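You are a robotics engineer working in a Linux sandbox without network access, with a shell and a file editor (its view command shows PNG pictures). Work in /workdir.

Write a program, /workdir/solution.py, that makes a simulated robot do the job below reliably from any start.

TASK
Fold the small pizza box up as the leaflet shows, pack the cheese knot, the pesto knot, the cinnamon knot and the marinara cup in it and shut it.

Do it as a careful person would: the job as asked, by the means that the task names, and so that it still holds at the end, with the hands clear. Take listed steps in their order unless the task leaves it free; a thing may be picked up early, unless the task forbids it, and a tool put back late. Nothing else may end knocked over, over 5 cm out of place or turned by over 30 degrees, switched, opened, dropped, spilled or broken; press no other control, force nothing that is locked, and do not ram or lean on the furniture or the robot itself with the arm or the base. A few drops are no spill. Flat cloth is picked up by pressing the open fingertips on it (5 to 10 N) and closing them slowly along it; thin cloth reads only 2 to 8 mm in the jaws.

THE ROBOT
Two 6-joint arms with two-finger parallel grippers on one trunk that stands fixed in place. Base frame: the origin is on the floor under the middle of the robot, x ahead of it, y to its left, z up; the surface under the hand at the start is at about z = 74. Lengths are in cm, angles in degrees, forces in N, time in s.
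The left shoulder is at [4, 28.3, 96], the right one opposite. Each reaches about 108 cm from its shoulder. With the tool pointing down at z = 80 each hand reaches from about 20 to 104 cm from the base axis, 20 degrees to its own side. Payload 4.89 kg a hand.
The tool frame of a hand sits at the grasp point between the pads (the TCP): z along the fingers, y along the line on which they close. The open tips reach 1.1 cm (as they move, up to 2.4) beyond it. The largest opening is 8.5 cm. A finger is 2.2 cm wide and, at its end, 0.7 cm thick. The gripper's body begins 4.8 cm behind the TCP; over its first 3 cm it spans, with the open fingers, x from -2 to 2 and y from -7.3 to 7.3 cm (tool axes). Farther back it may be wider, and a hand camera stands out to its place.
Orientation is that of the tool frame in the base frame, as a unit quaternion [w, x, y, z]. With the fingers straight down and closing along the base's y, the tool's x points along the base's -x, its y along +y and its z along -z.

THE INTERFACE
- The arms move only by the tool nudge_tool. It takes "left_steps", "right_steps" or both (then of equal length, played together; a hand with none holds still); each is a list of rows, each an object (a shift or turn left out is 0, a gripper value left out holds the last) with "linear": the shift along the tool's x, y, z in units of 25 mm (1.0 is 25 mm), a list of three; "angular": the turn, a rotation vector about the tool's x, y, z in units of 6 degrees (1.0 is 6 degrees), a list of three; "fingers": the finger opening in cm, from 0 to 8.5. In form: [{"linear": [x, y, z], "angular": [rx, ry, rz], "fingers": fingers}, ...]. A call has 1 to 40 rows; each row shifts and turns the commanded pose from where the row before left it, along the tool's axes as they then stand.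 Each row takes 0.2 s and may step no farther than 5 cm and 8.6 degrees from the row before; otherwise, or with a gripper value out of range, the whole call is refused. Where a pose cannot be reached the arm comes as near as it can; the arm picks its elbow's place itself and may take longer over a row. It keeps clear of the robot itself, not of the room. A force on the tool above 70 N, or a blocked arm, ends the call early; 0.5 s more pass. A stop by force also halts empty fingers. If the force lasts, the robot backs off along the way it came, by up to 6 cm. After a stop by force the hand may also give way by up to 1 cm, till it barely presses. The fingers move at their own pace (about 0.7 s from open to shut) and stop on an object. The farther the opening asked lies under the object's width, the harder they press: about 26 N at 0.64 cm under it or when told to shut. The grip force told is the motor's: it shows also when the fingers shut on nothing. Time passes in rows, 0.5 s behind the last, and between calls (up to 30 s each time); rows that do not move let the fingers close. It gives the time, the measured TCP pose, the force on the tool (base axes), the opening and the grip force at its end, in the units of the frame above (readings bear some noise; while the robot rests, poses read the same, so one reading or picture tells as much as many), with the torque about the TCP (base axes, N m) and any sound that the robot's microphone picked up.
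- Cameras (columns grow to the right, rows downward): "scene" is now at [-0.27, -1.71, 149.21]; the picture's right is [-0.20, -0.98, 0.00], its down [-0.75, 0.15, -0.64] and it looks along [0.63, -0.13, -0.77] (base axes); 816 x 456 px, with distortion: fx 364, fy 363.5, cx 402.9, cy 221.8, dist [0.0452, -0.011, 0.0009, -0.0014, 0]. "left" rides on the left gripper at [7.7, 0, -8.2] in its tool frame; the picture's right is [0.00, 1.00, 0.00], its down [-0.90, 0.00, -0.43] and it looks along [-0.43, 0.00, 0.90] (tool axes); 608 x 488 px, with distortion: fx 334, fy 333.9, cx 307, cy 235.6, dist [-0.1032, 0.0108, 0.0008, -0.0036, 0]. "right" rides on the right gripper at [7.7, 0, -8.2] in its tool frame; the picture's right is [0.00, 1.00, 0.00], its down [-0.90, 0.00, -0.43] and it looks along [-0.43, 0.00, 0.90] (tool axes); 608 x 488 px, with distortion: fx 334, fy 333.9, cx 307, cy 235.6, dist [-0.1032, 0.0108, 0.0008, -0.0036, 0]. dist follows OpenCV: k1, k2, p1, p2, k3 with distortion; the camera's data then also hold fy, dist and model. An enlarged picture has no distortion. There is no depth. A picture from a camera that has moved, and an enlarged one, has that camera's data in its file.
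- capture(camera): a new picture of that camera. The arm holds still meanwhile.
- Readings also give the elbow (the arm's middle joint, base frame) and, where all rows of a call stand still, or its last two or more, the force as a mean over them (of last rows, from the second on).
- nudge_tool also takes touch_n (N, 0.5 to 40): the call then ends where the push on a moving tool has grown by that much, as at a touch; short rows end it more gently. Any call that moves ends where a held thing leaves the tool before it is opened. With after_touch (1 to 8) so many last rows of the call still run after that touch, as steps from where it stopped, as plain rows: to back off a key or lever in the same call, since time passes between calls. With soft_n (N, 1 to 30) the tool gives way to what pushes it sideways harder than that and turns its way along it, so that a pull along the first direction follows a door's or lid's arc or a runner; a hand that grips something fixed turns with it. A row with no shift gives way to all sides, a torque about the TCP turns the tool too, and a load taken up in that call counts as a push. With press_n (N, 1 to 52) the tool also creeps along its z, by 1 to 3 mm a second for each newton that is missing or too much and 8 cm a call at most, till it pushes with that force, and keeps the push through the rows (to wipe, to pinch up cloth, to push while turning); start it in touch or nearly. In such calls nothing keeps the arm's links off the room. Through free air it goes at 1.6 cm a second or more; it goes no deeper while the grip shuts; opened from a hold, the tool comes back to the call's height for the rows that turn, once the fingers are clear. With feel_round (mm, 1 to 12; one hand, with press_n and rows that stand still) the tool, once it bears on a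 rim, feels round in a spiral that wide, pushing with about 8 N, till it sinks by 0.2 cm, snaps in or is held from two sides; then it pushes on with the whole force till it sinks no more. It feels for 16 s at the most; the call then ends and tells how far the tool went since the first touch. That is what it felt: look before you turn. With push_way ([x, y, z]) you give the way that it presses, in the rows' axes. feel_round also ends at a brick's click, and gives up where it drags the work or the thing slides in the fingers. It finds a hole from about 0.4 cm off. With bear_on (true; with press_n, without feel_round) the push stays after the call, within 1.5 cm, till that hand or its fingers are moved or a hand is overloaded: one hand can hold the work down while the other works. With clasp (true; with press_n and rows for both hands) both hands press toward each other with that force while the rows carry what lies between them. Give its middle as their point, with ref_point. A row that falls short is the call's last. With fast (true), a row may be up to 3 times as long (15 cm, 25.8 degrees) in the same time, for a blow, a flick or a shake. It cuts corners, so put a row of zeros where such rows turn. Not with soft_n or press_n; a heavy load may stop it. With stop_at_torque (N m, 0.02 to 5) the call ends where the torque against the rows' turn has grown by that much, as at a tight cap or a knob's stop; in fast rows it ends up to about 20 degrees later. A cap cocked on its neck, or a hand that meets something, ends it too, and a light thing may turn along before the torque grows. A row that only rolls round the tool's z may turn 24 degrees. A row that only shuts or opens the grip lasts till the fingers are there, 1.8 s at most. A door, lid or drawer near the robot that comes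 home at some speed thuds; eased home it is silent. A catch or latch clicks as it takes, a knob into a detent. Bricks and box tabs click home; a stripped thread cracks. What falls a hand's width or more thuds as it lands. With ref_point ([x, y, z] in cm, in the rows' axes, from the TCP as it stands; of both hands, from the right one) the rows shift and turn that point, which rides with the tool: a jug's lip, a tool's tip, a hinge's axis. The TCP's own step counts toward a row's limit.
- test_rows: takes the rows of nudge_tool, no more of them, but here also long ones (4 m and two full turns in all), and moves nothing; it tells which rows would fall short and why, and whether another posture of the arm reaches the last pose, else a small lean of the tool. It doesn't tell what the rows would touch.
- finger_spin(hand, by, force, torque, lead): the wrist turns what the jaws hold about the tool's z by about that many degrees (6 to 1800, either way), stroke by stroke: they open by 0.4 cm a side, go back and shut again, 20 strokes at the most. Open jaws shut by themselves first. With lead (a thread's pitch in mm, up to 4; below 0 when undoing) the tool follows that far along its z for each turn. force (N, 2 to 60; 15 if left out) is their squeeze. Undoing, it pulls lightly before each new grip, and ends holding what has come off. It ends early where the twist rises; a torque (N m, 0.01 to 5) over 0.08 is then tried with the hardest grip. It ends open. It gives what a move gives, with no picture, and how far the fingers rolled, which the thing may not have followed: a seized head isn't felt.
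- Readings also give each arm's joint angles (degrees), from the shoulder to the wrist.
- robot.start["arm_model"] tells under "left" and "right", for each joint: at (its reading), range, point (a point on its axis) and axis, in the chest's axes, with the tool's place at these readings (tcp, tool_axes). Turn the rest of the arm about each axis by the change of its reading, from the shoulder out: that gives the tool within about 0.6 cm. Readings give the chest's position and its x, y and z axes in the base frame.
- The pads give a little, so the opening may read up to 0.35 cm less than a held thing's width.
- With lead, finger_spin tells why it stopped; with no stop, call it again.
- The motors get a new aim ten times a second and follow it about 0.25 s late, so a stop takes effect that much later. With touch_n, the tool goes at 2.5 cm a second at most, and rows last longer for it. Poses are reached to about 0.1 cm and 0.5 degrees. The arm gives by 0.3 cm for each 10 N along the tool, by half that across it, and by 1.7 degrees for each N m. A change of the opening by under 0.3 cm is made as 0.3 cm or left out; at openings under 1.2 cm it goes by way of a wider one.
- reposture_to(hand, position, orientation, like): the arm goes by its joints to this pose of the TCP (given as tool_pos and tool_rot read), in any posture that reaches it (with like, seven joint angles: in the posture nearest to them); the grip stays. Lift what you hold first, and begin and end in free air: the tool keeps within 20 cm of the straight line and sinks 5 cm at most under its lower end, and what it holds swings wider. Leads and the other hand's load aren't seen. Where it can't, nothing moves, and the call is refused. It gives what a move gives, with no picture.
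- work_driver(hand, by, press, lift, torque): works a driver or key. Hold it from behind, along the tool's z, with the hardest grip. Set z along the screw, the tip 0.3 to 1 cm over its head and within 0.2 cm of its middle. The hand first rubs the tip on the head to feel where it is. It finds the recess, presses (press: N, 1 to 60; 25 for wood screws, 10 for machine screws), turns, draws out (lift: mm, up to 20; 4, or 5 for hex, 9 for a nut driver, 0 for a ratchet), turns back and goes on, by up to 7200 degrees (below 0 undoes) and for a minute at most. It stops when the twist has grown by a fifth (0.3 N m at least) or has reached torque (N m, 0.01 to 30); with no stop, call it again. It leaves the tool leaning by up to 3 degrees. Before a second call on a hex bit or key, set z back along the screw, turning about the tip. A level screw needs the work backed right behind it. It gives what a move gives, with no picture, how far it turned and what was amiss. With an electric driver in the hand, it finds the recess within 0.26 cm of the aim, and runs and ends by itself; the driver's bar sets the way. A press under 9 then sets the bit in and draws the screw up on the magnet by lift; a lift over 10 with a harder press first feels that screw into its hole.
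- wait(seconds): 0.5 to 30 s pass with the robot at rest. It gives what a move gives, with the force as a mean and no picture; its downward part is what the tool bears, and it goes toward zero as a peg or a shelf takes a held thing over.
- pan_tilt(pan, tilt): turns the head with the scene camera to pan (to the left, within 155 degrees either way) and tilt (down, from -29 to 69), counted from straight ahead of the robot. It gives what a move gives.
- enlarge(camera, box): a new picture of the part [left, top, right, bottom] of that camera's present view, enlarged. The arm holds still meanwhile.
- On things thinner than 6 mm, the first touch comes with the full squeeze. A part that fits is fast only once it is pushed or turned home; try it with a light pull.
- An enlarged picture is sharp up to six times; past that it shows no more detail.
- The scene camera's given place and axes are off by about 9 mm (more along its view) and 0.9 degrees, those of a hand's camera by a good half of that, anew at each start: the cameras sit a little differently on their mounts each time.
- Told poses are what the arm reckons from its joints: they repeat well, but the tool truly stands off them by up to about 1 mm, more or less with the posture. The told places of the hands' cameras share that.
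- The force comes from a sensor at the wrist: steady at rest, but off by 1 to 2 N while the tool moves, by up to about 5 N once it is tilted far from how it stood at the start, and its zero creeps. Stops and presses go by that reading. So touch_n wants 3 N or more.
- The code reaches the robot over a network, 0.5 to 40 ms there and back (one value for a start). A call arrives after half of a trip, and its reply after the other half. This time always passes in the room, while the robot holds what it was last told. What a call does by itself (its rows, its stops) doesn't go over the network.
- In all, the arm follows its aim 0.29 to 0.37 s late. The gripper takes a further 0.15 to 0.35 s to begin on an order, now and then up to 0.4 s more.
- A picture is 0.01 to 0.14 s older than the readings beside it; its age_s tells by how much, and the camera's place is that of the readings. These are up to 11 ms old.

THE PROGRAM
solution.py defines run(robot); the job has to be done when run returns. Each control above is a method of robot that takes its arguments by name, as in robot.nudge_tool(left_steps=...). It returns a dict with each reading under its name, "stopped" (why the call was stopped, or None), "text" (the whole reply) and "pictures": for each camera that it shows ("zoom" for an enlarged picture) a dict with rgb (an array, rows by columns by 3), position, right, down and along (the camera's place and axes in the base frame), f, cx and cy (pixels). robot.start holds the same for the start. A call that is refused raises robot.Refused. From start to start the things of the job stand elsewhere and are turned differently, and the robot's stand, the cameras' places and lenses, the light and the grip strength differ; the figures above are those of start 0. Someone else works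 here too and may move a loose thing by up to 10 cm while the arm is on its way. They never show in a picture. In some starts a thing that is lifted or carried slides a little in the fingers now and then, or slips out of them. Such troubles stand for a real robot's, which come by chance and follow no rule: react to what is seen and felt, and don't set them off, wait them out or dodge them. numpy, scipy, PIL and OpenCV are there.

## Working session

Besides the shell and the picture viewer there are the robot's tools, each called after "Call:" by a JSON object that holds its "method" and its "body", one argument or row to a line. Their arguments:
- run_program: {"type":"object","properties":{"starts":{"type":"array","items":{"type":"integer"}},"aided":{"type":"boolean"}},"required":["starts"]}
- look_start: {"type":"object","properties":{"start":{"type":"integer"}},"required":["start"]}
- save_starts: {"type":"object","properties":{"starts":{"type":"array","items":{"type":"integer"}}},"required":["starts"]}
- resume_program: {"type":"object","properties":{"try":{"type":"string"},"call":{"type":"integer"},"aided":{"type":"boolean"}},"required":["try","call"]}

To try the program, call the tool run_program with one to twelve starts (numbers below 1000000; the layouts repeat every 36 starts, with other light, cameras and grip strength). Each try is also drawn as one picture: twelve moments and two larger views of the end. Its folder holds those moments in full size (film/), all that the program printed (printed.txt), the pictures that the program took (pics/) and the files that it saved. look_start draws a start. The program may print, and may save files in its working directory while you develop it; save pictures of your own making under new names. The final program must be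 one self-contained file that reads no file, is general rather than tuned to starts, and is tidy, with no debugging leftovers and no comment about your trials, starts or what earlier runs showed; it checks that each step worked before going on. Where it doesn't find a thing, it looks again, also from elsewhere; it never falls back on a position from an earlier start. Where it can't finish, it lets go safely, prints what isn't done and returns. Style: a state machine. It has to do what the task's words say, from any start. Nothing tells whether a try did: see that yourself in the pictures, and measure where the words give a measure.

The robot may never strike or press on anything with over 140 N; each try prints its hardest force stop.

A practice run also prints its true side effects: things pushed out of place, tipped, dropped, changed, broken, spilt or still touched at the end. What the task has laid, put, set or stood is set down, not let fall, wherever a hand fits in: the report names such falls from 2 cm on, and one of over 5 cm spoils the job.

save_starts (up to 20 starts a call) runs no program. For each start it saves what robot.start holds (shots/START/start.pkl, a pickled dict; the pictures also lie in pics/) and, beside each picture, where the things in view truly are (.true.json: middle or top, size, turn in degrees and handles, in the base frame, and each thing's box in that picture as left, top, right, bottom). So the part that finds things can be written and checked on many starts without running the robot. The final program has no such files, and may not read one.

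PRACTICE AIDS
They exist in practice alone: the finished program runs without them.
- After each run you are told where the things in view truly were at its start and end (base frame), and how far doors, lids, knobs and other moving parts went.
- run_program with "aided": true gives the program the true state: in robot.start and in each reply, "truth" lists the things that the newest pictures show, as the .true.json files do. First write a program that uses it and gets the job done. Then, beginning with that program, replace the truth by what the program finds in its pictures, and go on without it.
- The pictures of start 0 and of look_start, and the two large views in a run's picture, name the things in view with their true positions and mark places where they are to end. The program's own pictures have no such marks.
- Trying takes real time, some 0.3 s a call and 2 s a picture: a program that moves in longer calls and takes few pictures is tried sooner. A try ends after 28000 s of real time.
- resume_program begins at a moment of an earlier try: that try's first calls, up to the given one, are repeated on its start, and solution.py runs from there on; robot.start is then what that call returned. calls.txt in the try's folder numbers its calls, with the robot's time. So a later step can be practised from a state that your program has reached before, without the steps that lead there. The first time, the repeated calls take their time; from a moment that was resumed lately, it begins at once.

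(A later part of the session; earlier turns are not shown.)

```bash
cd /workdir && ls && wc -l src/* && ls dev && ls runs | tail -20
```

```text
__pycache__
dev
pics
runs
shots
show_true.py
solution.py
src
start0
  175 src/a_base.py
   89 src/b_arm.py
  220 src/c_see.py
  170 src/d_room.py
  436 src/e_plan.py
  318 src/f_move.py
  472 src/g_job.py
 1880 total
e1.py
e10.py
e11.py
e2.py
e3.py
e4.py
e5.py
e6.py
e7.py
e8.py
e9.py
ed.py
kin.py
last.sh
ld.py
lg.sh
lib.py
log.txt
m1.py
m2.py
mk.py
mk.sh
mock.py
plan.py
rect.py
sh.sh
t1.py
t2.py
t3.py
t4.py
t5.py
t6.py
t7.py
t8.py
tk.py
tv.py
vis.py
x1.py
z_dev.py
038_start29
038_start3
038_start31
039_start0
039_start12
039_start2
039_start29
039_start30
039_start4
039_start7
040_start0
040_start12
040_start2
040_start29
040_start30
040_start4
041_start30
042_start13
042_start30
043_start30
```

```bash
cd /workdir && cat src/a_base.py src/b_arm.py
```

```text
"""Fold a small pizza box, pack three knots and a sauce cup into it and shut it.

Lengths are in cm, angles in degrees, forces in N. The box frame has its origin on the table
under the middle of the box's base, x towards its right side, y towards its lid and z up.
"""
import re
from collections import Counter, namedtuple
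from functools import partial

import cv2
import numpy as np
from scipy import ndimage, sparse
from scipy.optimize import linear_sum_assignment
from scipy.sparse.csgraph import dijkstra
from scipy.spatial.transform import Rotation

A = np.array
X, Y, UP = np.eye(3)
TABLE = 74.0
HANDS = ('left', 'right')
OTHER = {'left': 'right', 'right': 'left'}


class Trouble(Exception):
    """A step did not work out as it should."""


# ---------------------------------------------------------------------------------- geometry

def sin(degrees):
    return np.sin(np.radians(degrees))


def cos(degrees):
    return np.cos(np.radians(degrees))


def dot(a, b):
    return (a * b).sum(-1)


def norm(v):
    return np.linalg.norm(v, axis=-1)


def unit(v):
    return v / (norm(v)[..., None] + 1e-12)


def wrap(degrees):
    return (degrees + 180) % 360 - 180


def heading(degrees):
    return A([cos(degrees), sin(degrees), 0.0])


def azimuth(v):
    return np.degrees(np.arctan2(v[1], v[0]))


def rot(axis, degrees):
    x, y, z = axis
    cross = A([[0, -z, y], [z, 0, -x], [-y, x, 0]])
    return np.eye(3) + sin(degrees) * cross + (1 - cos(degrees)) * cross @ cross


def angle_between(R0, R1):
    return np.degrees(np.arccos(np.clip((np.trace(R0.T @ R1) - 1) / 2, -1, 1)))


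def down(yaw, lean=0, toward=0):
    """Tool pointing down with its x along `yaw`, its body leaning to the azimuth `toward`."""
    return rot(heading(toward + 90), lean) @ rot(UP, yaw) @ np.diag([1.0, -1, -1])


# --------------------------------------------------------------------------------- the blank

CARD = 0.3
Panel = namedtuple('Panel', 'parent hinge out outline')


def cut_blank():
    """The panels as they lie flat: parent, a point on the crease, outward azimuth, outline."""
    def band(y0, half0, y1, half1):
        return [(-half0, y0), (half0, y0), (half1, y1), (-half1, y1)]

    panels = {
        'base': (None, (0, 0), 0, band(-9.65, 9.15, 9.65, 9.15)),
        'front wall': ('base', (0, -9.65), -90, band(-9.65, 9.15, -14.7, 9.15)),
        'wall top': ('front wall', (0, -14.7), -90, band(-14.7, 8.8, -15.45, 8.8)),
        'inner wall': ('wall top', (0, -15.45), -90, band(-15.45, 8.8, -20.15, 8.6)),
        'back wall': ('base', (0, 9.65), 90, band(9.65, 9.0, 14.75, 9.0)),
        'lid': ('back wall', (0, 14.75), 90, band(14.75, 8.65, 33.1, 8.65)),
        'flap': ('lid', (0, 33.1), 90, band(33.1, 8.2, 37.35, 7.05)),
    }
    side = A([(9.15, -9.35), (14.25, -9.35), (14.25, 9.35), (9.15, 9.35)])
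    ear = A([(9.35, 9.35), (14.05, 9.35), (14.05, 13.15), (13.1, 15.18), (9.35, 15.18)])
    wing = A([(8.65, 15.3), (10.3, 16.2), (12, 18.2), (13, 20.2), (13, 30.85), (8.65, 32.4)])
    for hand, sx in (('right', 1), ('left', -1)):
        panels[f'{hand} side'] = ('base', (9.15 * sx, 0), 90 - 90 * sx, side * (sx, 1))
        panels[f'{hand} wing'] = ('lid', (8.65 * sx, 25.5), 90 - 90 * sx, wing * (sx, 1))
        for end, sy in (('front', -1), ('back', 1)):
            panels[f'{hand} {end} ear'] = (f'{hand} side', (11.7 * sx, 9.35 * sy), 90 * sy,
                                           ear * (sx, sy))
    blank = {}
    for name, (parent, hinge, out, outline) in panels.items():
        outline = A(outline, float)
        if cv2.contourArea(outline.astype(np.float32), oriented=True) < 0:
            outline = outline[::-1]
        blank[name] = Panel(parent, A([*hinge, CARD / 2]), out,
                            np.c_[outline, np.full(len(outline), CARD / 2)])
    return blank


BLANK = cut_blank()


class Box:
    """Where the box lies and how far each of its panels is folded."""

    def __init__(self, pose=(0, 0, 0), folds=()):
        self.pose = A(pose, float)
        self.folds = {**dict.fromkeys(BLANK, 0.0), **dict(folds)}
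        self.origin = A([pose[0], pose[1], TABLE])
        self.axes = rot(UP, pose[2])
        self.frames = {}
        for name, panel in BLANK.items():
            R, t = self.frames[panel.parent] if panel.parent else (self.axes, self.origin)
            bend = rot(heading(panel.out - 90), self.folds[name])
            self.frames[name] = R @ bend, t + R @ (panel.hinge - bend @ panel.hinge)

    def at(self, pose):
        return Box(pose, self.folds)

    def folded(self, folds):
        return Box(self.pose, {**self.folds, **folds})

    def world(self, points):
        return self.origin + A(points, float) @ self.axes.T

    def local(self, points):
        return (points - self.origin) @ self.axes

    def corners(self, name):
        R, t = self.frames[name]
        return BLANK[name].outline @ R.T + t

    def distance(self, points):
        """From points to the nearest panel that stands off the table."""
        nearest = np.full(points.shape[:-1], 99.0)
        for name, (R, t) in self.frames.items():
            if self.corners(name)[:, 2].max() > TABLE + 1:
                outline, flat = BLANK[name].outline, (points - t) @ R
                gap = norm(flat - np.clip(flat, outline.min(0), outline.max(0))) - CARD / 2
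                nearest = np.minimum(nearest, gap)
        return nearest

    def outline(self):
        """Points along the edges of all panels, in the box frame."""
        rings = [self.corners(name) for name in BLANK]
        return self.local(np.concatenate([ring + (np.roll(ring, 1, 0) - ring) * k / 4
                                          for ring in rings for k in range(4)]))

    def pierced(self, eye, points):
        """For each panel, at what share of the way from the eye to each point the ray meets it."""
        shares = []
        for name, (R, t) in self.frames.items():
            outline = BLANK[name].outline
            start, ray = (eye - t) @ R, (points - eye) @ R
            share = (CARD / 2 - start[2]) / np.where(abs(ray[:, 2]) < 1e-6, 1e-6, ray[:, 2])
            outward = np.cross(np.roll(outline, -1, 0) - outline, UP)
            inside = ((start + ray * share[:, None]) @ outward.T < dot(outline, outward)).all(1)
            shares.append(np.where(inside & (share > 0), share, np.inf))
        return A(shares)


# ---------------------------------------------------------------------------------- the arms

TIP = 2.37
HAND_BALLS = A([
    [0, 0, 1.3, 1.1], [0, 0, -0.6, 1.3], [0, 1.2, -2.8, 1.7], [0, -1.2, -2.8, 1.7],
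    [0, 3, -5.2, 2], [0, -3, -5.2, 2], [0, 4.3, -7.2, 2.1], [0, -4.3, -7.2, 2.1],
    [0, 0, -8.5, 3.8], [0, 0, -12, 4.3], [8.2, 0, -9.2, 2.2], [5.5, 0, -11, 1.5],
    [-5, 0, -11, 2.2], [0, 0, -16.5, 4.2], [0, 0, -20.5, 4.2], [0, 0, -24, 4.8], [0, 0, -27, 4.5]])
SPREAD = A([0.5, -0.5, 0.42, -0.42, 0.28, -0.28, 0.15, -0.15] + [0] * 9)
RADII = np.r_[HAND_BALLS[:, 3], 4.5, 4.5, 4.5, 4.3, 4.5, 4.5, 4.2, 4.2, 4.4, 4.8, 5.5, 6.5,
              6.5, 6.5, 5.5, 5.5, 5.5, 5.5, 7]


def tip_length(opening):
    """How far the fingertips reach beyond the TCP."""
    return float(np.interp(opening, [2, 3.5, 5, 6.5, 7.5, 8.5], [TIP, 2.28, 2.08, 1.72, 1.42, 1.05]))


def hand_balls(p, R, opening=0):
    centres = HAND_BALLS[:, :3] + np.outer(SPREAD * opening, Y)
    return p[..., None, :] + centres @ np.swapaxes(R, -1, -2)


def ball_gap(a, b, some=slice(None)):
    """The gap between two arms, each given as its row of balls, of which `some` are looked at."""
    a, b = a[..., some, :], b[..., some, :]
    square = dot(a, a)[..., :, None] + dot(b, b)[..., None, :] - 2 * a @ np.swapaxes(b, -1, -2)
    return (np.sqrt(np.maximum(square, 0)) - RADII[some, None] - RADII[some]).min((-1, -2))


class Arm:
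    """Closed-form kinematics of one arm with its elbow up, and its shape as a row of balls."""
    UPPER, FORE, OFFSET, LINK, TOOL = 42.5, 39.2, 13.4, 10.0, 24.2
    LIMITS = A([[-170, 170], [-95, 112], [2, 170], [-66, 273], [20, 160], [-175, 175]])

    def __init__(self, hand):
        self.side = 1 if hand == 'left' else -1
        self.base = A([6.0, 42 * self.side, 96])

    def plane(self, q1):
        c, s = np.cos(q1), np.sin(q1)
        return np.stack([c, -self.side * s, 0 * c], -1), np.stack([-s, -self.side * c, 0 * c], -1)

    def solve(self, p, R):
        """Joint angles for tool poses, and how much slack each leaves (below 0: out of reach)."""
        z = R[..., 2]
        wrist = p - self.TOOL * z - self.base
        radius = np.maximum(norm(wrist[..., :2]), self.OFFSET + 1e-3)
        q1 = np.arctan2(-self.side * wrist[..., 1], wrist[..., 0]) - np.arcsin(self.OFFSET / radius)
        u, v = self.plane(q1)
        pitch = np.arctan2(dot(z, u), -z[..., 2])
        q5 = np.arccos(np.clip(dot(z, v), -1, 1))
        out = dot(wrist, u) - self.LINK * np.cos(pitch)
        up = wrist[..., 2] - self.LINK * np.sin(pitch)
        span = np.hypot(out, up)
        q3 = np.arccos(np.clip((span ** 2 - self.UPPER ** 2 - self.FORE ** 2)
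                               / (2 * self.UPPER * self.FORE), -1, 1))
        q2 = np.arctan2(out, up) - np.arctan2(self.FORE * np.sin(q3),
                                              self.UPPER + self.FORE * np.cos(q3))
        w = u * np.cos(pitch)[..., None] + UP * np.sin(pitch)[..., None]
        q6 = np.arctan2(-self.side * dot(R[..., 1], w), -dot(R[..., 0], w))
        q = np.degrees(np.stack([q1, q2, q3, pitch + q2 + q3, q5, q6], -1))
        within = np.minimum(q - self.LIMITS[:, 0], self.LIMITS[:, 1] - q).min(-1)
        reach = np.min([self.UPPER + self.FORE - span, span - 14.8, radius - 22], 0)
        return q, np.where(reach < 0, reach, np.minimum(reach, within / 3))

    def chain(self, q):
        q1, q2, q3, q4, q5, q6 = np.moveaxis(np.radians(q)[..., None], -2, 0)
        u, v = self.plane(q1[..., 0])
        elbow = self.base + self.UPPER * (u * np.sin(q2) + UP * np.cos(q2))
        fore = elbow + self.FORE * (u * np.sin(q2 + q3) + UP * np.cos(q2 + q3))
        pitch = q4 - q2 - q3
        w = u * np.cos(pitch) + UP * np.sin(pitch)
        z = (u * np.sin(pitch) - UP * np.cos(pitch)) * np.sin(q5) + v * np.cos(q5)
        x = -w * np.cos(q6) + np.cross(z, w) * np.sin(q6) * self.side
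        wrist = fore + self.OFFSET * v + self.LINK * w
        links = [wrist - k * w for k in (5, 10, 13)] + [fore + k * v for k in (6.5, 0, -2)]
        links += [fore + (elbow - fore) * k / 6 for k in range(1, 7)] + [elbow + 7 * v]
        links += [elbow + 13.8 * v + (self.base - elbow) * k / 5 for k in range(6)]
        return wrist + self.TOOL * z, np.stack([x, np.cross(z, x), z], -1), np.stack(links, -2)

    def balls(self, q, opening=0):
        p, R, links = self.chain(q)
        return np.concatenate([hand_balls(p, R, opening), links], -2)


ARMS = {hand: Arm(hand) for hand in HANDS}
```

```bash
cd /workdir && cat src/c_see.py src/d_room.py
```

```text
# ------------------------------------------------------------------------------------ seeing

GRID_LOW, GRID_SIZE, CELL = A([0.0, -140.0]), (290, 460), 0.5
GRID = GRID_LOW + CELL * np.moveaxis(np.indices(GRID_SIZE), 0, -1)


class Camera:
    """What is known of one hand camera: how it sits off its told place, and its colours."""

    def __init__(self):
        self.offset = np.zeros(6)
        self.card = A([0.18, -0.34])
        self.table = A([0.0, -0.02])


class View:
    """One picture of a hand camera; colours are kept as log(R/G), log(B/G) and log brightness."""

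    def __init__(self, picture, camera, obstructions=()):
        self.camera = camera
        self.told = A(picture['position'], float)
        self.told_axes = A([picture[k] for k in ('right', 'down', 'along')], float).T
        self.focal = A([picture['f'], picture.get('fy', picture['f'])])
        self.middle = A([picture['cx'], picture['cy']])
        self.dist = picture.get('dist', np.zeros(5))
        rgb = np.log(cv2.GaussianBlur(picture['rgb'].astype(np.float32), (0, 0), 0.9) + 3)
        self.colour = np.dstack([rgb[..., 0] - rgb[..., 1], rgb[..., 2] - rgb[..., 1], rgb.mean(2)])
        top = rgb.max(2)
        dark = (top < np.percentile(top, 80) - 0.85) & (norm(self.colour[..., :2]) < 0.3)
        parts, _ = ndimage.label(cv2.morphologyEx(dark.astype(np.uint8), cv2.MORPH_OPEN, np.ones((7, 7))))
        hidden = ((parts > 0) & (np.bincount(parts.ravel())[parts] > 2500)).astype(np.uint8)
        for centre, radius in obstructions:
            depth = (centre - self.told) @ self.told_axes[:, 2]
            if depth > max(radius, 0.6 * norm(centre - self.told)):
                size = radius * self.focal[0] * norm(centre - self.told) / depth ** 2
                cv2.circle(hidden, [int(k) for k in self.project(centre)], int(size), 1, -1)
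        self.seen = 1 - cv2.dilate(hidden, np.ones((7, 7))).astype(np.float32)

    @property
    def eye(self):
        return self.told + self.told_axes @ self.camera.offset[:3]

    def project(self, points, offset=None):
        offset = self.camera.offset if offset is None else offset
        p = (points - self.told) @ self.told_axes - offset[:3]
        p = p - np.cross(np.radians(offset[3:]), p)
        depth = np.maximum(p[..., 2], 1e-3)
        x, y = p[..., 0] / depth, p[..., 1] / depth
        r2 = np.minimum(x * x + y * y, 2.2)
        k1, k2, p1, p2, k3 = self.dist
        gain = 1 + r2 * (k1 + r2 * (k2 + r2 * k3))
        xy = np.stack([x * gain + (2 * p1 * x * y + p2 * (r2 + 2 * x * x)) * (r2 < 2.2),
                       y * gain + (2 * p2 * x * y + p1 * (r2 + 2 * y * y)) * (r2 < 2.2)], -1)
        return self.middle + self.focal * np.clip(xy, -9, 9)

    @staticmethod
    def read(image, pixels):
        flat = pixels.astype(np.float32).reshape(-1, pixels.shape[-2], 2)
        return cv2.remap(image, flat, None, cv2.INTER_LINEAR).reshape(pixels.shape[:-1] + image.shape[2:])

    def from_above(self, image, height=0.0):
        """An image of this view laid on the map's grid, at a height over the table."""
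        return self.read(image, self.project(np.dstack([GRID, np.full(GRID_SIZE, TABLE + height)])))

    def card(self):
        """How much each pixel looks like card, from 0 to 1."""
        off = (self.colour[..., :2] - self.camera.card) / (0.17, 0.2)
        return np.exp(-dot(off, off) ** 1.5 * 0.7).astype(np.float32)


def edge_samples(spacing=0.6):
    """Points along the outline of every flat panel: panel number, point, way along the edge."""
    rows = []
    for number, panel in enumerate(BLANK.values()):
        for a, b in zip(panel.outline, np.roll(panel.outline, -1, 0)):
            count = int(norm(b - a) / spacing)
            rows += [[number, *(a + (b - a) * (k + 0.5) / count), *unit(b - a)] for k in range(count)]
    rows = A(rows)
    return rows[:, 0].astype(int), rows[:, 1:4], rows[:, 4:]


EDGE_PANEL, EDGE_POINT, EDGE_WAY = edge_samples()


class Edges:
    """The edges of the box as one view should show them."""

    def __init__(self, box, view):
        R = A([frame[0] for frame in box.frames.values()])[EDGE_PANEL]
        self.panel, self.flat = EDGE_PANEL, EDGE_POINT
        points, way = self.points(box), np.einsum('nij,nj->ni', R, EDGE_WAY)
        outward = unit(np.cross(way, points - view.eye))
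        outward *= np.sign(dot(outward, np.cross(way, R[..., 2])))[:, None]
        self.flat = EDGE_POINT + np.outer(np.sign(dot(outward, R[..., 2])), UP * CARD / 2)
        points = self.points(box)
        pixels = view.project(points)
        own = np.arange(len(BLANK))[:, None] == EDGE_PANEL
        front = np.where(own, np.inf, box.pierced(view.eye, points - 0.1 * outward)).min(0)
        keep = (front > 1 - 0.5 / norm(points - view.eye)) & (view.read(view.seen, pixels) > 0.99)
        tangent = unit(view.project(points + 0.2 * way) - pixels)
        normal = tangent[:, ::-1] * (1, -1)
        normal *= np.sign(dot(normal, view.project(points + 0.2 * outward) - pixels))[:, None]
        behind = np.minimum(box.pierced(view.eye, points + 0.25 * outward).min(0),
                            box.pierced(view.eye, points + 0.7 * outward).min(0))
        self.rim = np.isinf(behind)[keep]
        self.panel, self.flat, self.pixels, self.normal = (
            each[keep] for each in (self.panel, self.flat, pixels, normal))

    def points(self, box):
        R, t = (A(each)[self.panel] for each in zip(*box.frames.values()))
        return np.einsum('nij,nj->ni', R, self.flat) + t

    def match(self, view, card, reach):
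        """How far out along its normal each rim sample finds the card's rim, and how plainly."""
        steps = np.arange(-reach - 3, reach + 3.1, 0.5)
        line = self.pixels[:, None] + steps[:, None] * self.normal[:, None]
        cardness, seen = view.read(card, line), view.read(view.seen, line) > 0.99
        fall = (cardness[:, :-12] - cardness[:, 12:]) * seen[:, :-12] * seen[:, 12:]
        colour = view.read(view.colour, line)[..., :2]
        slope = norm(colour[:, 8:-4] - colour[:, 4:-8]) * (fall > 0.35)
        weight = slope * np.exp(-0.5 * (steps[6:-6] / reach) ** 2)
        near = abs(np.arange(slope.shape[1]) - weight.argmax(1)[:, None]) <= 4
        peak = np.maximum(slope - 0.6 * (slope * near).max(1, keepdims=True), 0) * near
        found = self.rim & (peak.sum(1) > 0)
        return peak @ steps[6:-6] / (peak.sum(1) + 1e-9), found


def fit_box(views, box, loose=None, slide=(1.0, 3.0), calibrate=False, reaches=(12, 8, 5, 3, 3)):
    """Fit the box's pose, the `loose` folds and, if asked, the cameras to the rims in the views.

    `loose` and `slide` tell how far off the folds and the pose may be. Gives the box, the share
    of the rim that was found in place, and the uncertainty that is left in each figure.
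    """
    loose = loose or {}
    cameras = list({id(view.camera): view.camera for view in views}.values()) * calibrate
    first = np.concatenate([box.pose, [box.folds[name] for name in loose]] + [np.zeros(6)] * len(cameras))
    spread = np.r_[slide[0], slide[0], slide[1], list(loose.values()), [0.5] * 6 * len(cameras)]
    size = 3 + len(loose)
    state = np.concatenate([first[:size]] + [camera.offset for camera in cameras])
    cards = [view.card() for view in views]

    def build(values):
        return Box(values[:3], {**box.folds, **dict(zip(loose, values[3:size]))})

    for reach in reaches:
        now = build(state)
        nudged = [build(state + 0.01 * step) for step in np.eye(len(state))[:size]]
        slopes, misses, expected = [], [], 0
        for view, card in zip(views, cards):
            edges = Edges(now, view)
            if not edges.rim.any():
                continue
            miss, found = edges.match(view, card, reach)
            moved = [view.project(edges.points(each)) for each in nudged]
            for camera in cameras:
                moved += [view.project(edges.points(now), camera.offset + 0.01 * step)
                          if camera is view.camera else edges.pixels for step in np.eye(6)]
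            slopes.append((dot(A(moved) - edges.pixels, edges.normal).T / 0.01)[found])
            misses.append(miss[found])
            expected += edges.rim.sum()
        if not expected:
            return box, 0.0, spread[:size]
        J, miss, change = np.concatenate(slopes), np.concatenate(misses), np.zeros(len(state))
        for scale in (reach, reach / 2, reach / 3, reach / 3):
            weight = 0.1 / (1 + ((miss - J @ change) / scale) ** 2) ** 2
            normal = J.T @ (J * weight[:, None]) + np.diag(spread ** -2.0)
            change = np.linalg.solve(normal, J.T @ (weight * miss) + (first - state) / spread ** 2)
        state = state + change
        for k, camera in enumerate(cameras):
            camera.offset = state[size + 6 * k:size + 6 * k + 6]
    share = (abs(miss - J @ change) < 2).sum() / max(expected, 25)
    return build(state), share, np.sqrt(np.diag(np.linalg.inv(normal)))[:size]


def search_box(views, box, turn=180, shift=np.inf):
    """Slide and turn the box's silhouette over the views; gives the best pose and its score."""
    seen = sum(view.from_above(view.seen) for view in views)
    card = sum(view.from_above((2 * view.card() - 1) * view.seen) for view in views)
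    card = (card / np.maximum(seen, 1)).astype(np.float32)[::2, ::2]
    eye, cells = views[0].eye, GRID[::2, ::2]
    best = (-np.inf, box)
    for yaw in box.pose[2] + np.arange(-turn, turn, 3.0):
        turned, shape = box.at([*box.pose[:2], yaw]), np.zeros((101, 101), np.uint8)
        for name in BLANK:
            ray = turned.corners(name) - eye
            shadow = (eye + ray * (TABLE - eye[2]) / np.minimum(ray[:, 2:], -5) - turned.origin)[:, 1::-1]
            cv2.fillConvexPoly(shape, np.round((shadow + 50) * 16).astype(np.int32), 1, shift=4)
        kernel = (2.0 * shape - cv2.dilate(shape, np.ones((7, 7)))) / shape.sum()
        score = cv2.filter2D(card, -1, kernel.astype(np.float32), borderType=cv2.BORDER_CONSTANT)
        score[norm(cells - box.pose[:2]) > shift] = -np.inf
        where = np.unravel_index(score.argmax(), score.shape)
        if score[where] > best[0]:
            best = (score[where], turned.at([*cells[where], wrap(yaw)]))
    return best[1], best[0]


def measure_box(views, box, names, loose):
    """The box as the views show it, where it may have moved and the named folds may be anything."""
    cards = [((2 * view.card() - 1) * view.seen)[::2, ::2] for view in views]

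    def likeness(guess):
        total = 0
        for view, card in zip(views, cards):
            shape = np.zeros(card.shape, np.uint8)
            for name in BLANK:
                cv2.fillConvexPoly(shape, np.round(view.project(guess.corners(name)) * 8).astype(np.int32), 1, shift=4)
            total += card[shape > 0].sum()
        return total

    for lost in (False, True):
        guess = search_box(views, box, turn=45, shift=20)[0] if lost else box
        guess = guess.at(fit_box(views, guess, {**loose, **dict.fromkeys(names, 10)}, slide=(2, 5))[0].pose)
        for name in names * 2:
            guess = max((guess.folded({name: fold}) for fold in [guess.folds[name], *range(0, 130, 5)]), key=likeness)
        guess, share, _ = fit_box(views, guess, {**loose, **dict.fromkeys(names, 10)}, reaches=(8, 5, 3, 3))
        if share > 0.6:
            return guess
    return None


# ---------------------------------------------------------------------------------- the table

THINGS = ('cheese knot', 'pesto knot', 'cinnamon knot', 'marinara cup')


def footprint(box, grow=0.0):
    """The map cells under the box."""
    mask = np.zeros(GRID_SIZE, np.uint8)
    for name in BLANK:
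        cells = (box.corners(name)[:, 1::-1] - GRID_LOW[::-1]) / CELL
        cv2.fillConvexPoly(mask, np.round(cells).astype(np.int32), 1)
    return depth_in(mask == 0) <= grow


def depth_in(mask):
    """How far inside the mask each cell lies; below 0 outside it."""
    if mask.all() or not mask.any():
        return np.full(mask.shape, 99.0 if mask.any() else -99.0)
    return CELL * (ndimage.distance_transform_edt(mask) - ndimage.distance_transform_edt(~mask))


def learn_colours(views, box):
    """Take each camera's colours of card and table from the flat blank and its surroundings."""
    on, around = footprint(box, -1.5), footprint(box, 7) & ~footprint(box, 2)
    for camera in {view.camera for view in views}:
        laid = [(view.from_above(view.colour)[..., :2], view.from_above(view.seen) > 0.99)
                for view in views if view.camera is camera]
        card = np.concatenate([colour[on & seen] for colour, seen in laid])
        table = np.concatenate([colour[around & seen] for colour, seen in laid])
        if len(card) > 500:
            camera.card = np.median(card, 0)
            camera.table = camera.card + (-0.18, 0.32)
            grey = table[norm(table - camera.table) < 0.12]
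            if len(grey) > 200:
                camera.table = np.median(grey, 0)


def ground_in(view, blank):
    """Which cells a view shows as bare table top (or mat), as the floor below, and at all."""
    smooth = cv2.GaussianBlur(view.colour, (0, 0), 1.5)
    light = cv2.GaussianBlur(view.colour[..., 2], (0, 0), 0.8)
    rough = view.from_above(cv2.morphologyEx(light, cv2.MORPH_GRADIENT, np.ones((5, 5))))
    tint = view.from_above(smooth)[..., :2] - view.camera.table
    seen = (view.from_above(view.seen) > 0.99) & (norm(GRID - view.eye[:2]) < 1.5 * (view.eye[2] - TABLE))
    grey = seen & (norm(tint) < 0.1) & (tint[..., 0] - tint[..., 1] < 0.085) & (rough < 0.13)
    mat = ndimage.binary_opening(seen & (tint[..., 0] < -0.3), iterations=2)
    known = ndimage.binary_dilation(mat, iterations=3) | blank
    parts, _ = ndimage.label(ndimage.binary_opening(grey | known, iterations=2))
    sizes = np.bincount(parts.ravel())
    joined = np.isin(parts, parts[blank]) | (sizes[parts] * CELL ** 2 > 900)
    floor = seen & (tint[..., 0] > 0.28) & (tint[..., 1] > -0.35) & ~blank
    return joined & (parts > 0) & (grey | mat), floor, seen


def best_rectangle(votes):
    """The turned rectangle on the map that holds the most votes, as a mask."""
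    centre = (np.argwhere(votes > 0).mean(0) * CELL + GRID_LOW)
    steps = np.arange(-120, 120.0)
    plane = np.stack(np.meshgrid(steps, steps, indexing='ij'), -1)

    def best_at(yaw):
        cells = (centre + plane @ rot(UP, yaw)[:2, :2].T - GRID_LOW) / CELL
        turned = View.read(votes, cells[..., ::-1]) - 1e-3
        limits = [[100, 140], [100, 140]]
        for axis in (0, 1, 0, 1, 0, 1):
            total = np.cumsum(turned.take(range(*limits[1 - axis]), 1 - axis).sum(1 - axis))
            end = (total - np.minimum.accumulate(total)).argmax()
            begin = total[:end + 1].argmin()
            limits[axis] = [begin + 1, max(end + 1, begin + 2)]
        return total[end] - total[begin], yaw, limits

    _, yaw, _ = max(best_at(yaw) for yaw in np.arange(0, 90, 3.0))
    _, yaw, limits = max(best_at(yaw + more) for more in np.arange(-2.5, 2.6, 0.5))
    along = (GRID - centre) @ rot(UP, yaw)[:2, :2] - steps[0] + 0.5
    return ((along > A(limits)[:, 0]) & (along < A(limits)[:, 1])).all(-1)


def blobs(likeness, least, most):
    """The middles of the round patches of a map whose area lies between two bounds."""
    parts, count = ndimage.label(ndimage.binary_opening(ndimage.binary_fill_holes(likeness > 0.5)))
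    found = []
    for number, window in enumerate(ndimage.find_objects(parts), 1):
        window = tuple(slice(max(0, each.start - 1), each.stop + 1) for each in window)
        part = parts[window] == number
        weight = np.maximum(likeness[window], ndimage.binary_erosion(part)) * ndimage.binary_dilation(part)
        if least < weight.sum() * CELL ** 2 < most:
            middle = (GRID[window] * weight[..., None]).sum((0, 1)) / weight.sum()
            if norm(GRID[window][part] - middle).max() < 3.4:
                found.append(middle)
    return found


def doughy(colour):
    """How much colours, taken against the table's, look like a knot."""
    return np.clip((-colour[..., 1] - 0.42) / 0.12, 0, 1) * (colour[..., 0] > -0.1)


def find_things(view):
    """The knots and cups that a view shows, as (middle, colour) and as middles."""
    colour = cv2.GaussianBlur(view.colour, (0, 0), 0.8) - np.r_[view.camera.table, 0].astype(np.float32)
    seen = ndimage.binary_erosion(view.from_above(view.seen, 2) > 0.99, iterations=5)
    seen &= norm(GRID - view.eye[:2]) < view.eye[2] - TABLE
    low, high = view.from_above(colour, 1.7), view.from_above(colour, 3.05)
    red = np.clip((high[..., 0] + high[..., 1] - 0.06) / 0.1, 0, 1) * (high[..., 0] > 0.1)

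    def cell(middle):
        return tuple(np.round((middle - GRID_LOW) / CELL).astype(int))

    knots = [(middle, np.median(low[norm(GRID - middle) < 1.5], 0))
             for middle in blobs(doughy(low), 8, 24) if seen[cell(middle)]]
    return knots, [middle for middle in blobs(red, 12, 30)
                   if seen[cell(middle)] and red[abs(norm(GRID - middle) - 4.2) < 0.6].mean() < 0.15]


def name_things(knots, cups):
    """Tell apart three knots and a cup that stand together: the reddest, then the brightest."""
    for cup in sorted(cups, key=lambda cup: sum(norm(knot[0] - cup) for knot in knots)):
        near = [knot for knot in knots if norm(knot[0] - cup) < 22]
        if len(near) == 3:
            near.sort(key=lambda knot: knot[1][0])
            pesto, cheese = sorted(near[:2], key=lambda knot: knot[1][2])
            return dict(zip(THINGS, (cheese[0], pesto[0], near[2][0], cup)))
    return None


def tray_under(things):
    """The map cells of the square tray on which the things stand two by two."""
    places = A(list(things.values()))
    offsets = (places - places.mean(0)) @ (1, 1j)
    yaw = np.degrees(np.angle((offsets ** 4).sum())) / 4 + 45
    return (abs((GRID - places.mean(0)) @ rot(UP, yaw)[:2, :2]) < 9.7).all(-1)


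class Room:
    """The table top and what stands on it, as maps of distances."""
    TALL, LOW = 28.0, 3.5

    def __init__(self):
        self.maps = np.full(GRID_SIZE + (3,), 99, np.float32)
        self.maps[..., 1] = 31 - GRID[..., 0]

    def chart(self, views, box, tray):
        """Until this is done, tall things are taken to stand everywhere ahead of the robot."""
        blank = footprint(box, 1.5)
        bare, floor, seen = np.any([ground_in(view, blank) for view in views], 0)
        top = best_rectangle(np.where(bare & ~floor, 1, -1.0 * (floor & ~bare)).astype(np.float32))
        free = ndimage.binary_closing(bare | blank | (depth_in(tray) > -3), iterations=4)
        tall = ndimage.binary_opening(seen & ~free & (depth_in(top) > 2.5), iterations=5)
        self.maps[..., 0], self.maps[..., 1] = depth_in(top), -depth_in(tall)
        self.set_tray(tray)

    def set_tray(self, tray):
        self.maps[..., 2] = -depth_in(tray) - 0.5

    def lookup(self, points):
        """At each point: how far it is inside the table's edge, from tall things and from the tray."""
        cells = np.round((points[..., :2] - GRID_LOW) / CELL).astype(int)
        cells = np.clip(cells, 0, A(GRID_SIZE) - 1)
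        return np.moveaxis(self.maps[cells[..., 0], cells[..., 1]], -1, 0)

    def clearance(self, balls):
        """How far an arm stays off the table and the things on it; the fingers may touch the table."""
        _, tall, low = self.lookup(balls)
        height = balls[..., 2] - TABLE
        gap = np.minimum(*(np.where((away > 0) & (over > 0), np.hypot(away, over), np.maximum(away, over))
                           for away, over in ((tall, height - self.TALL), (low, height - self.LOW))))
        gap[..., 4:] = np.minimum(gap[..., 4:], height[..., 4:] + 1)
        return (gap - RADII).min(-1)
```

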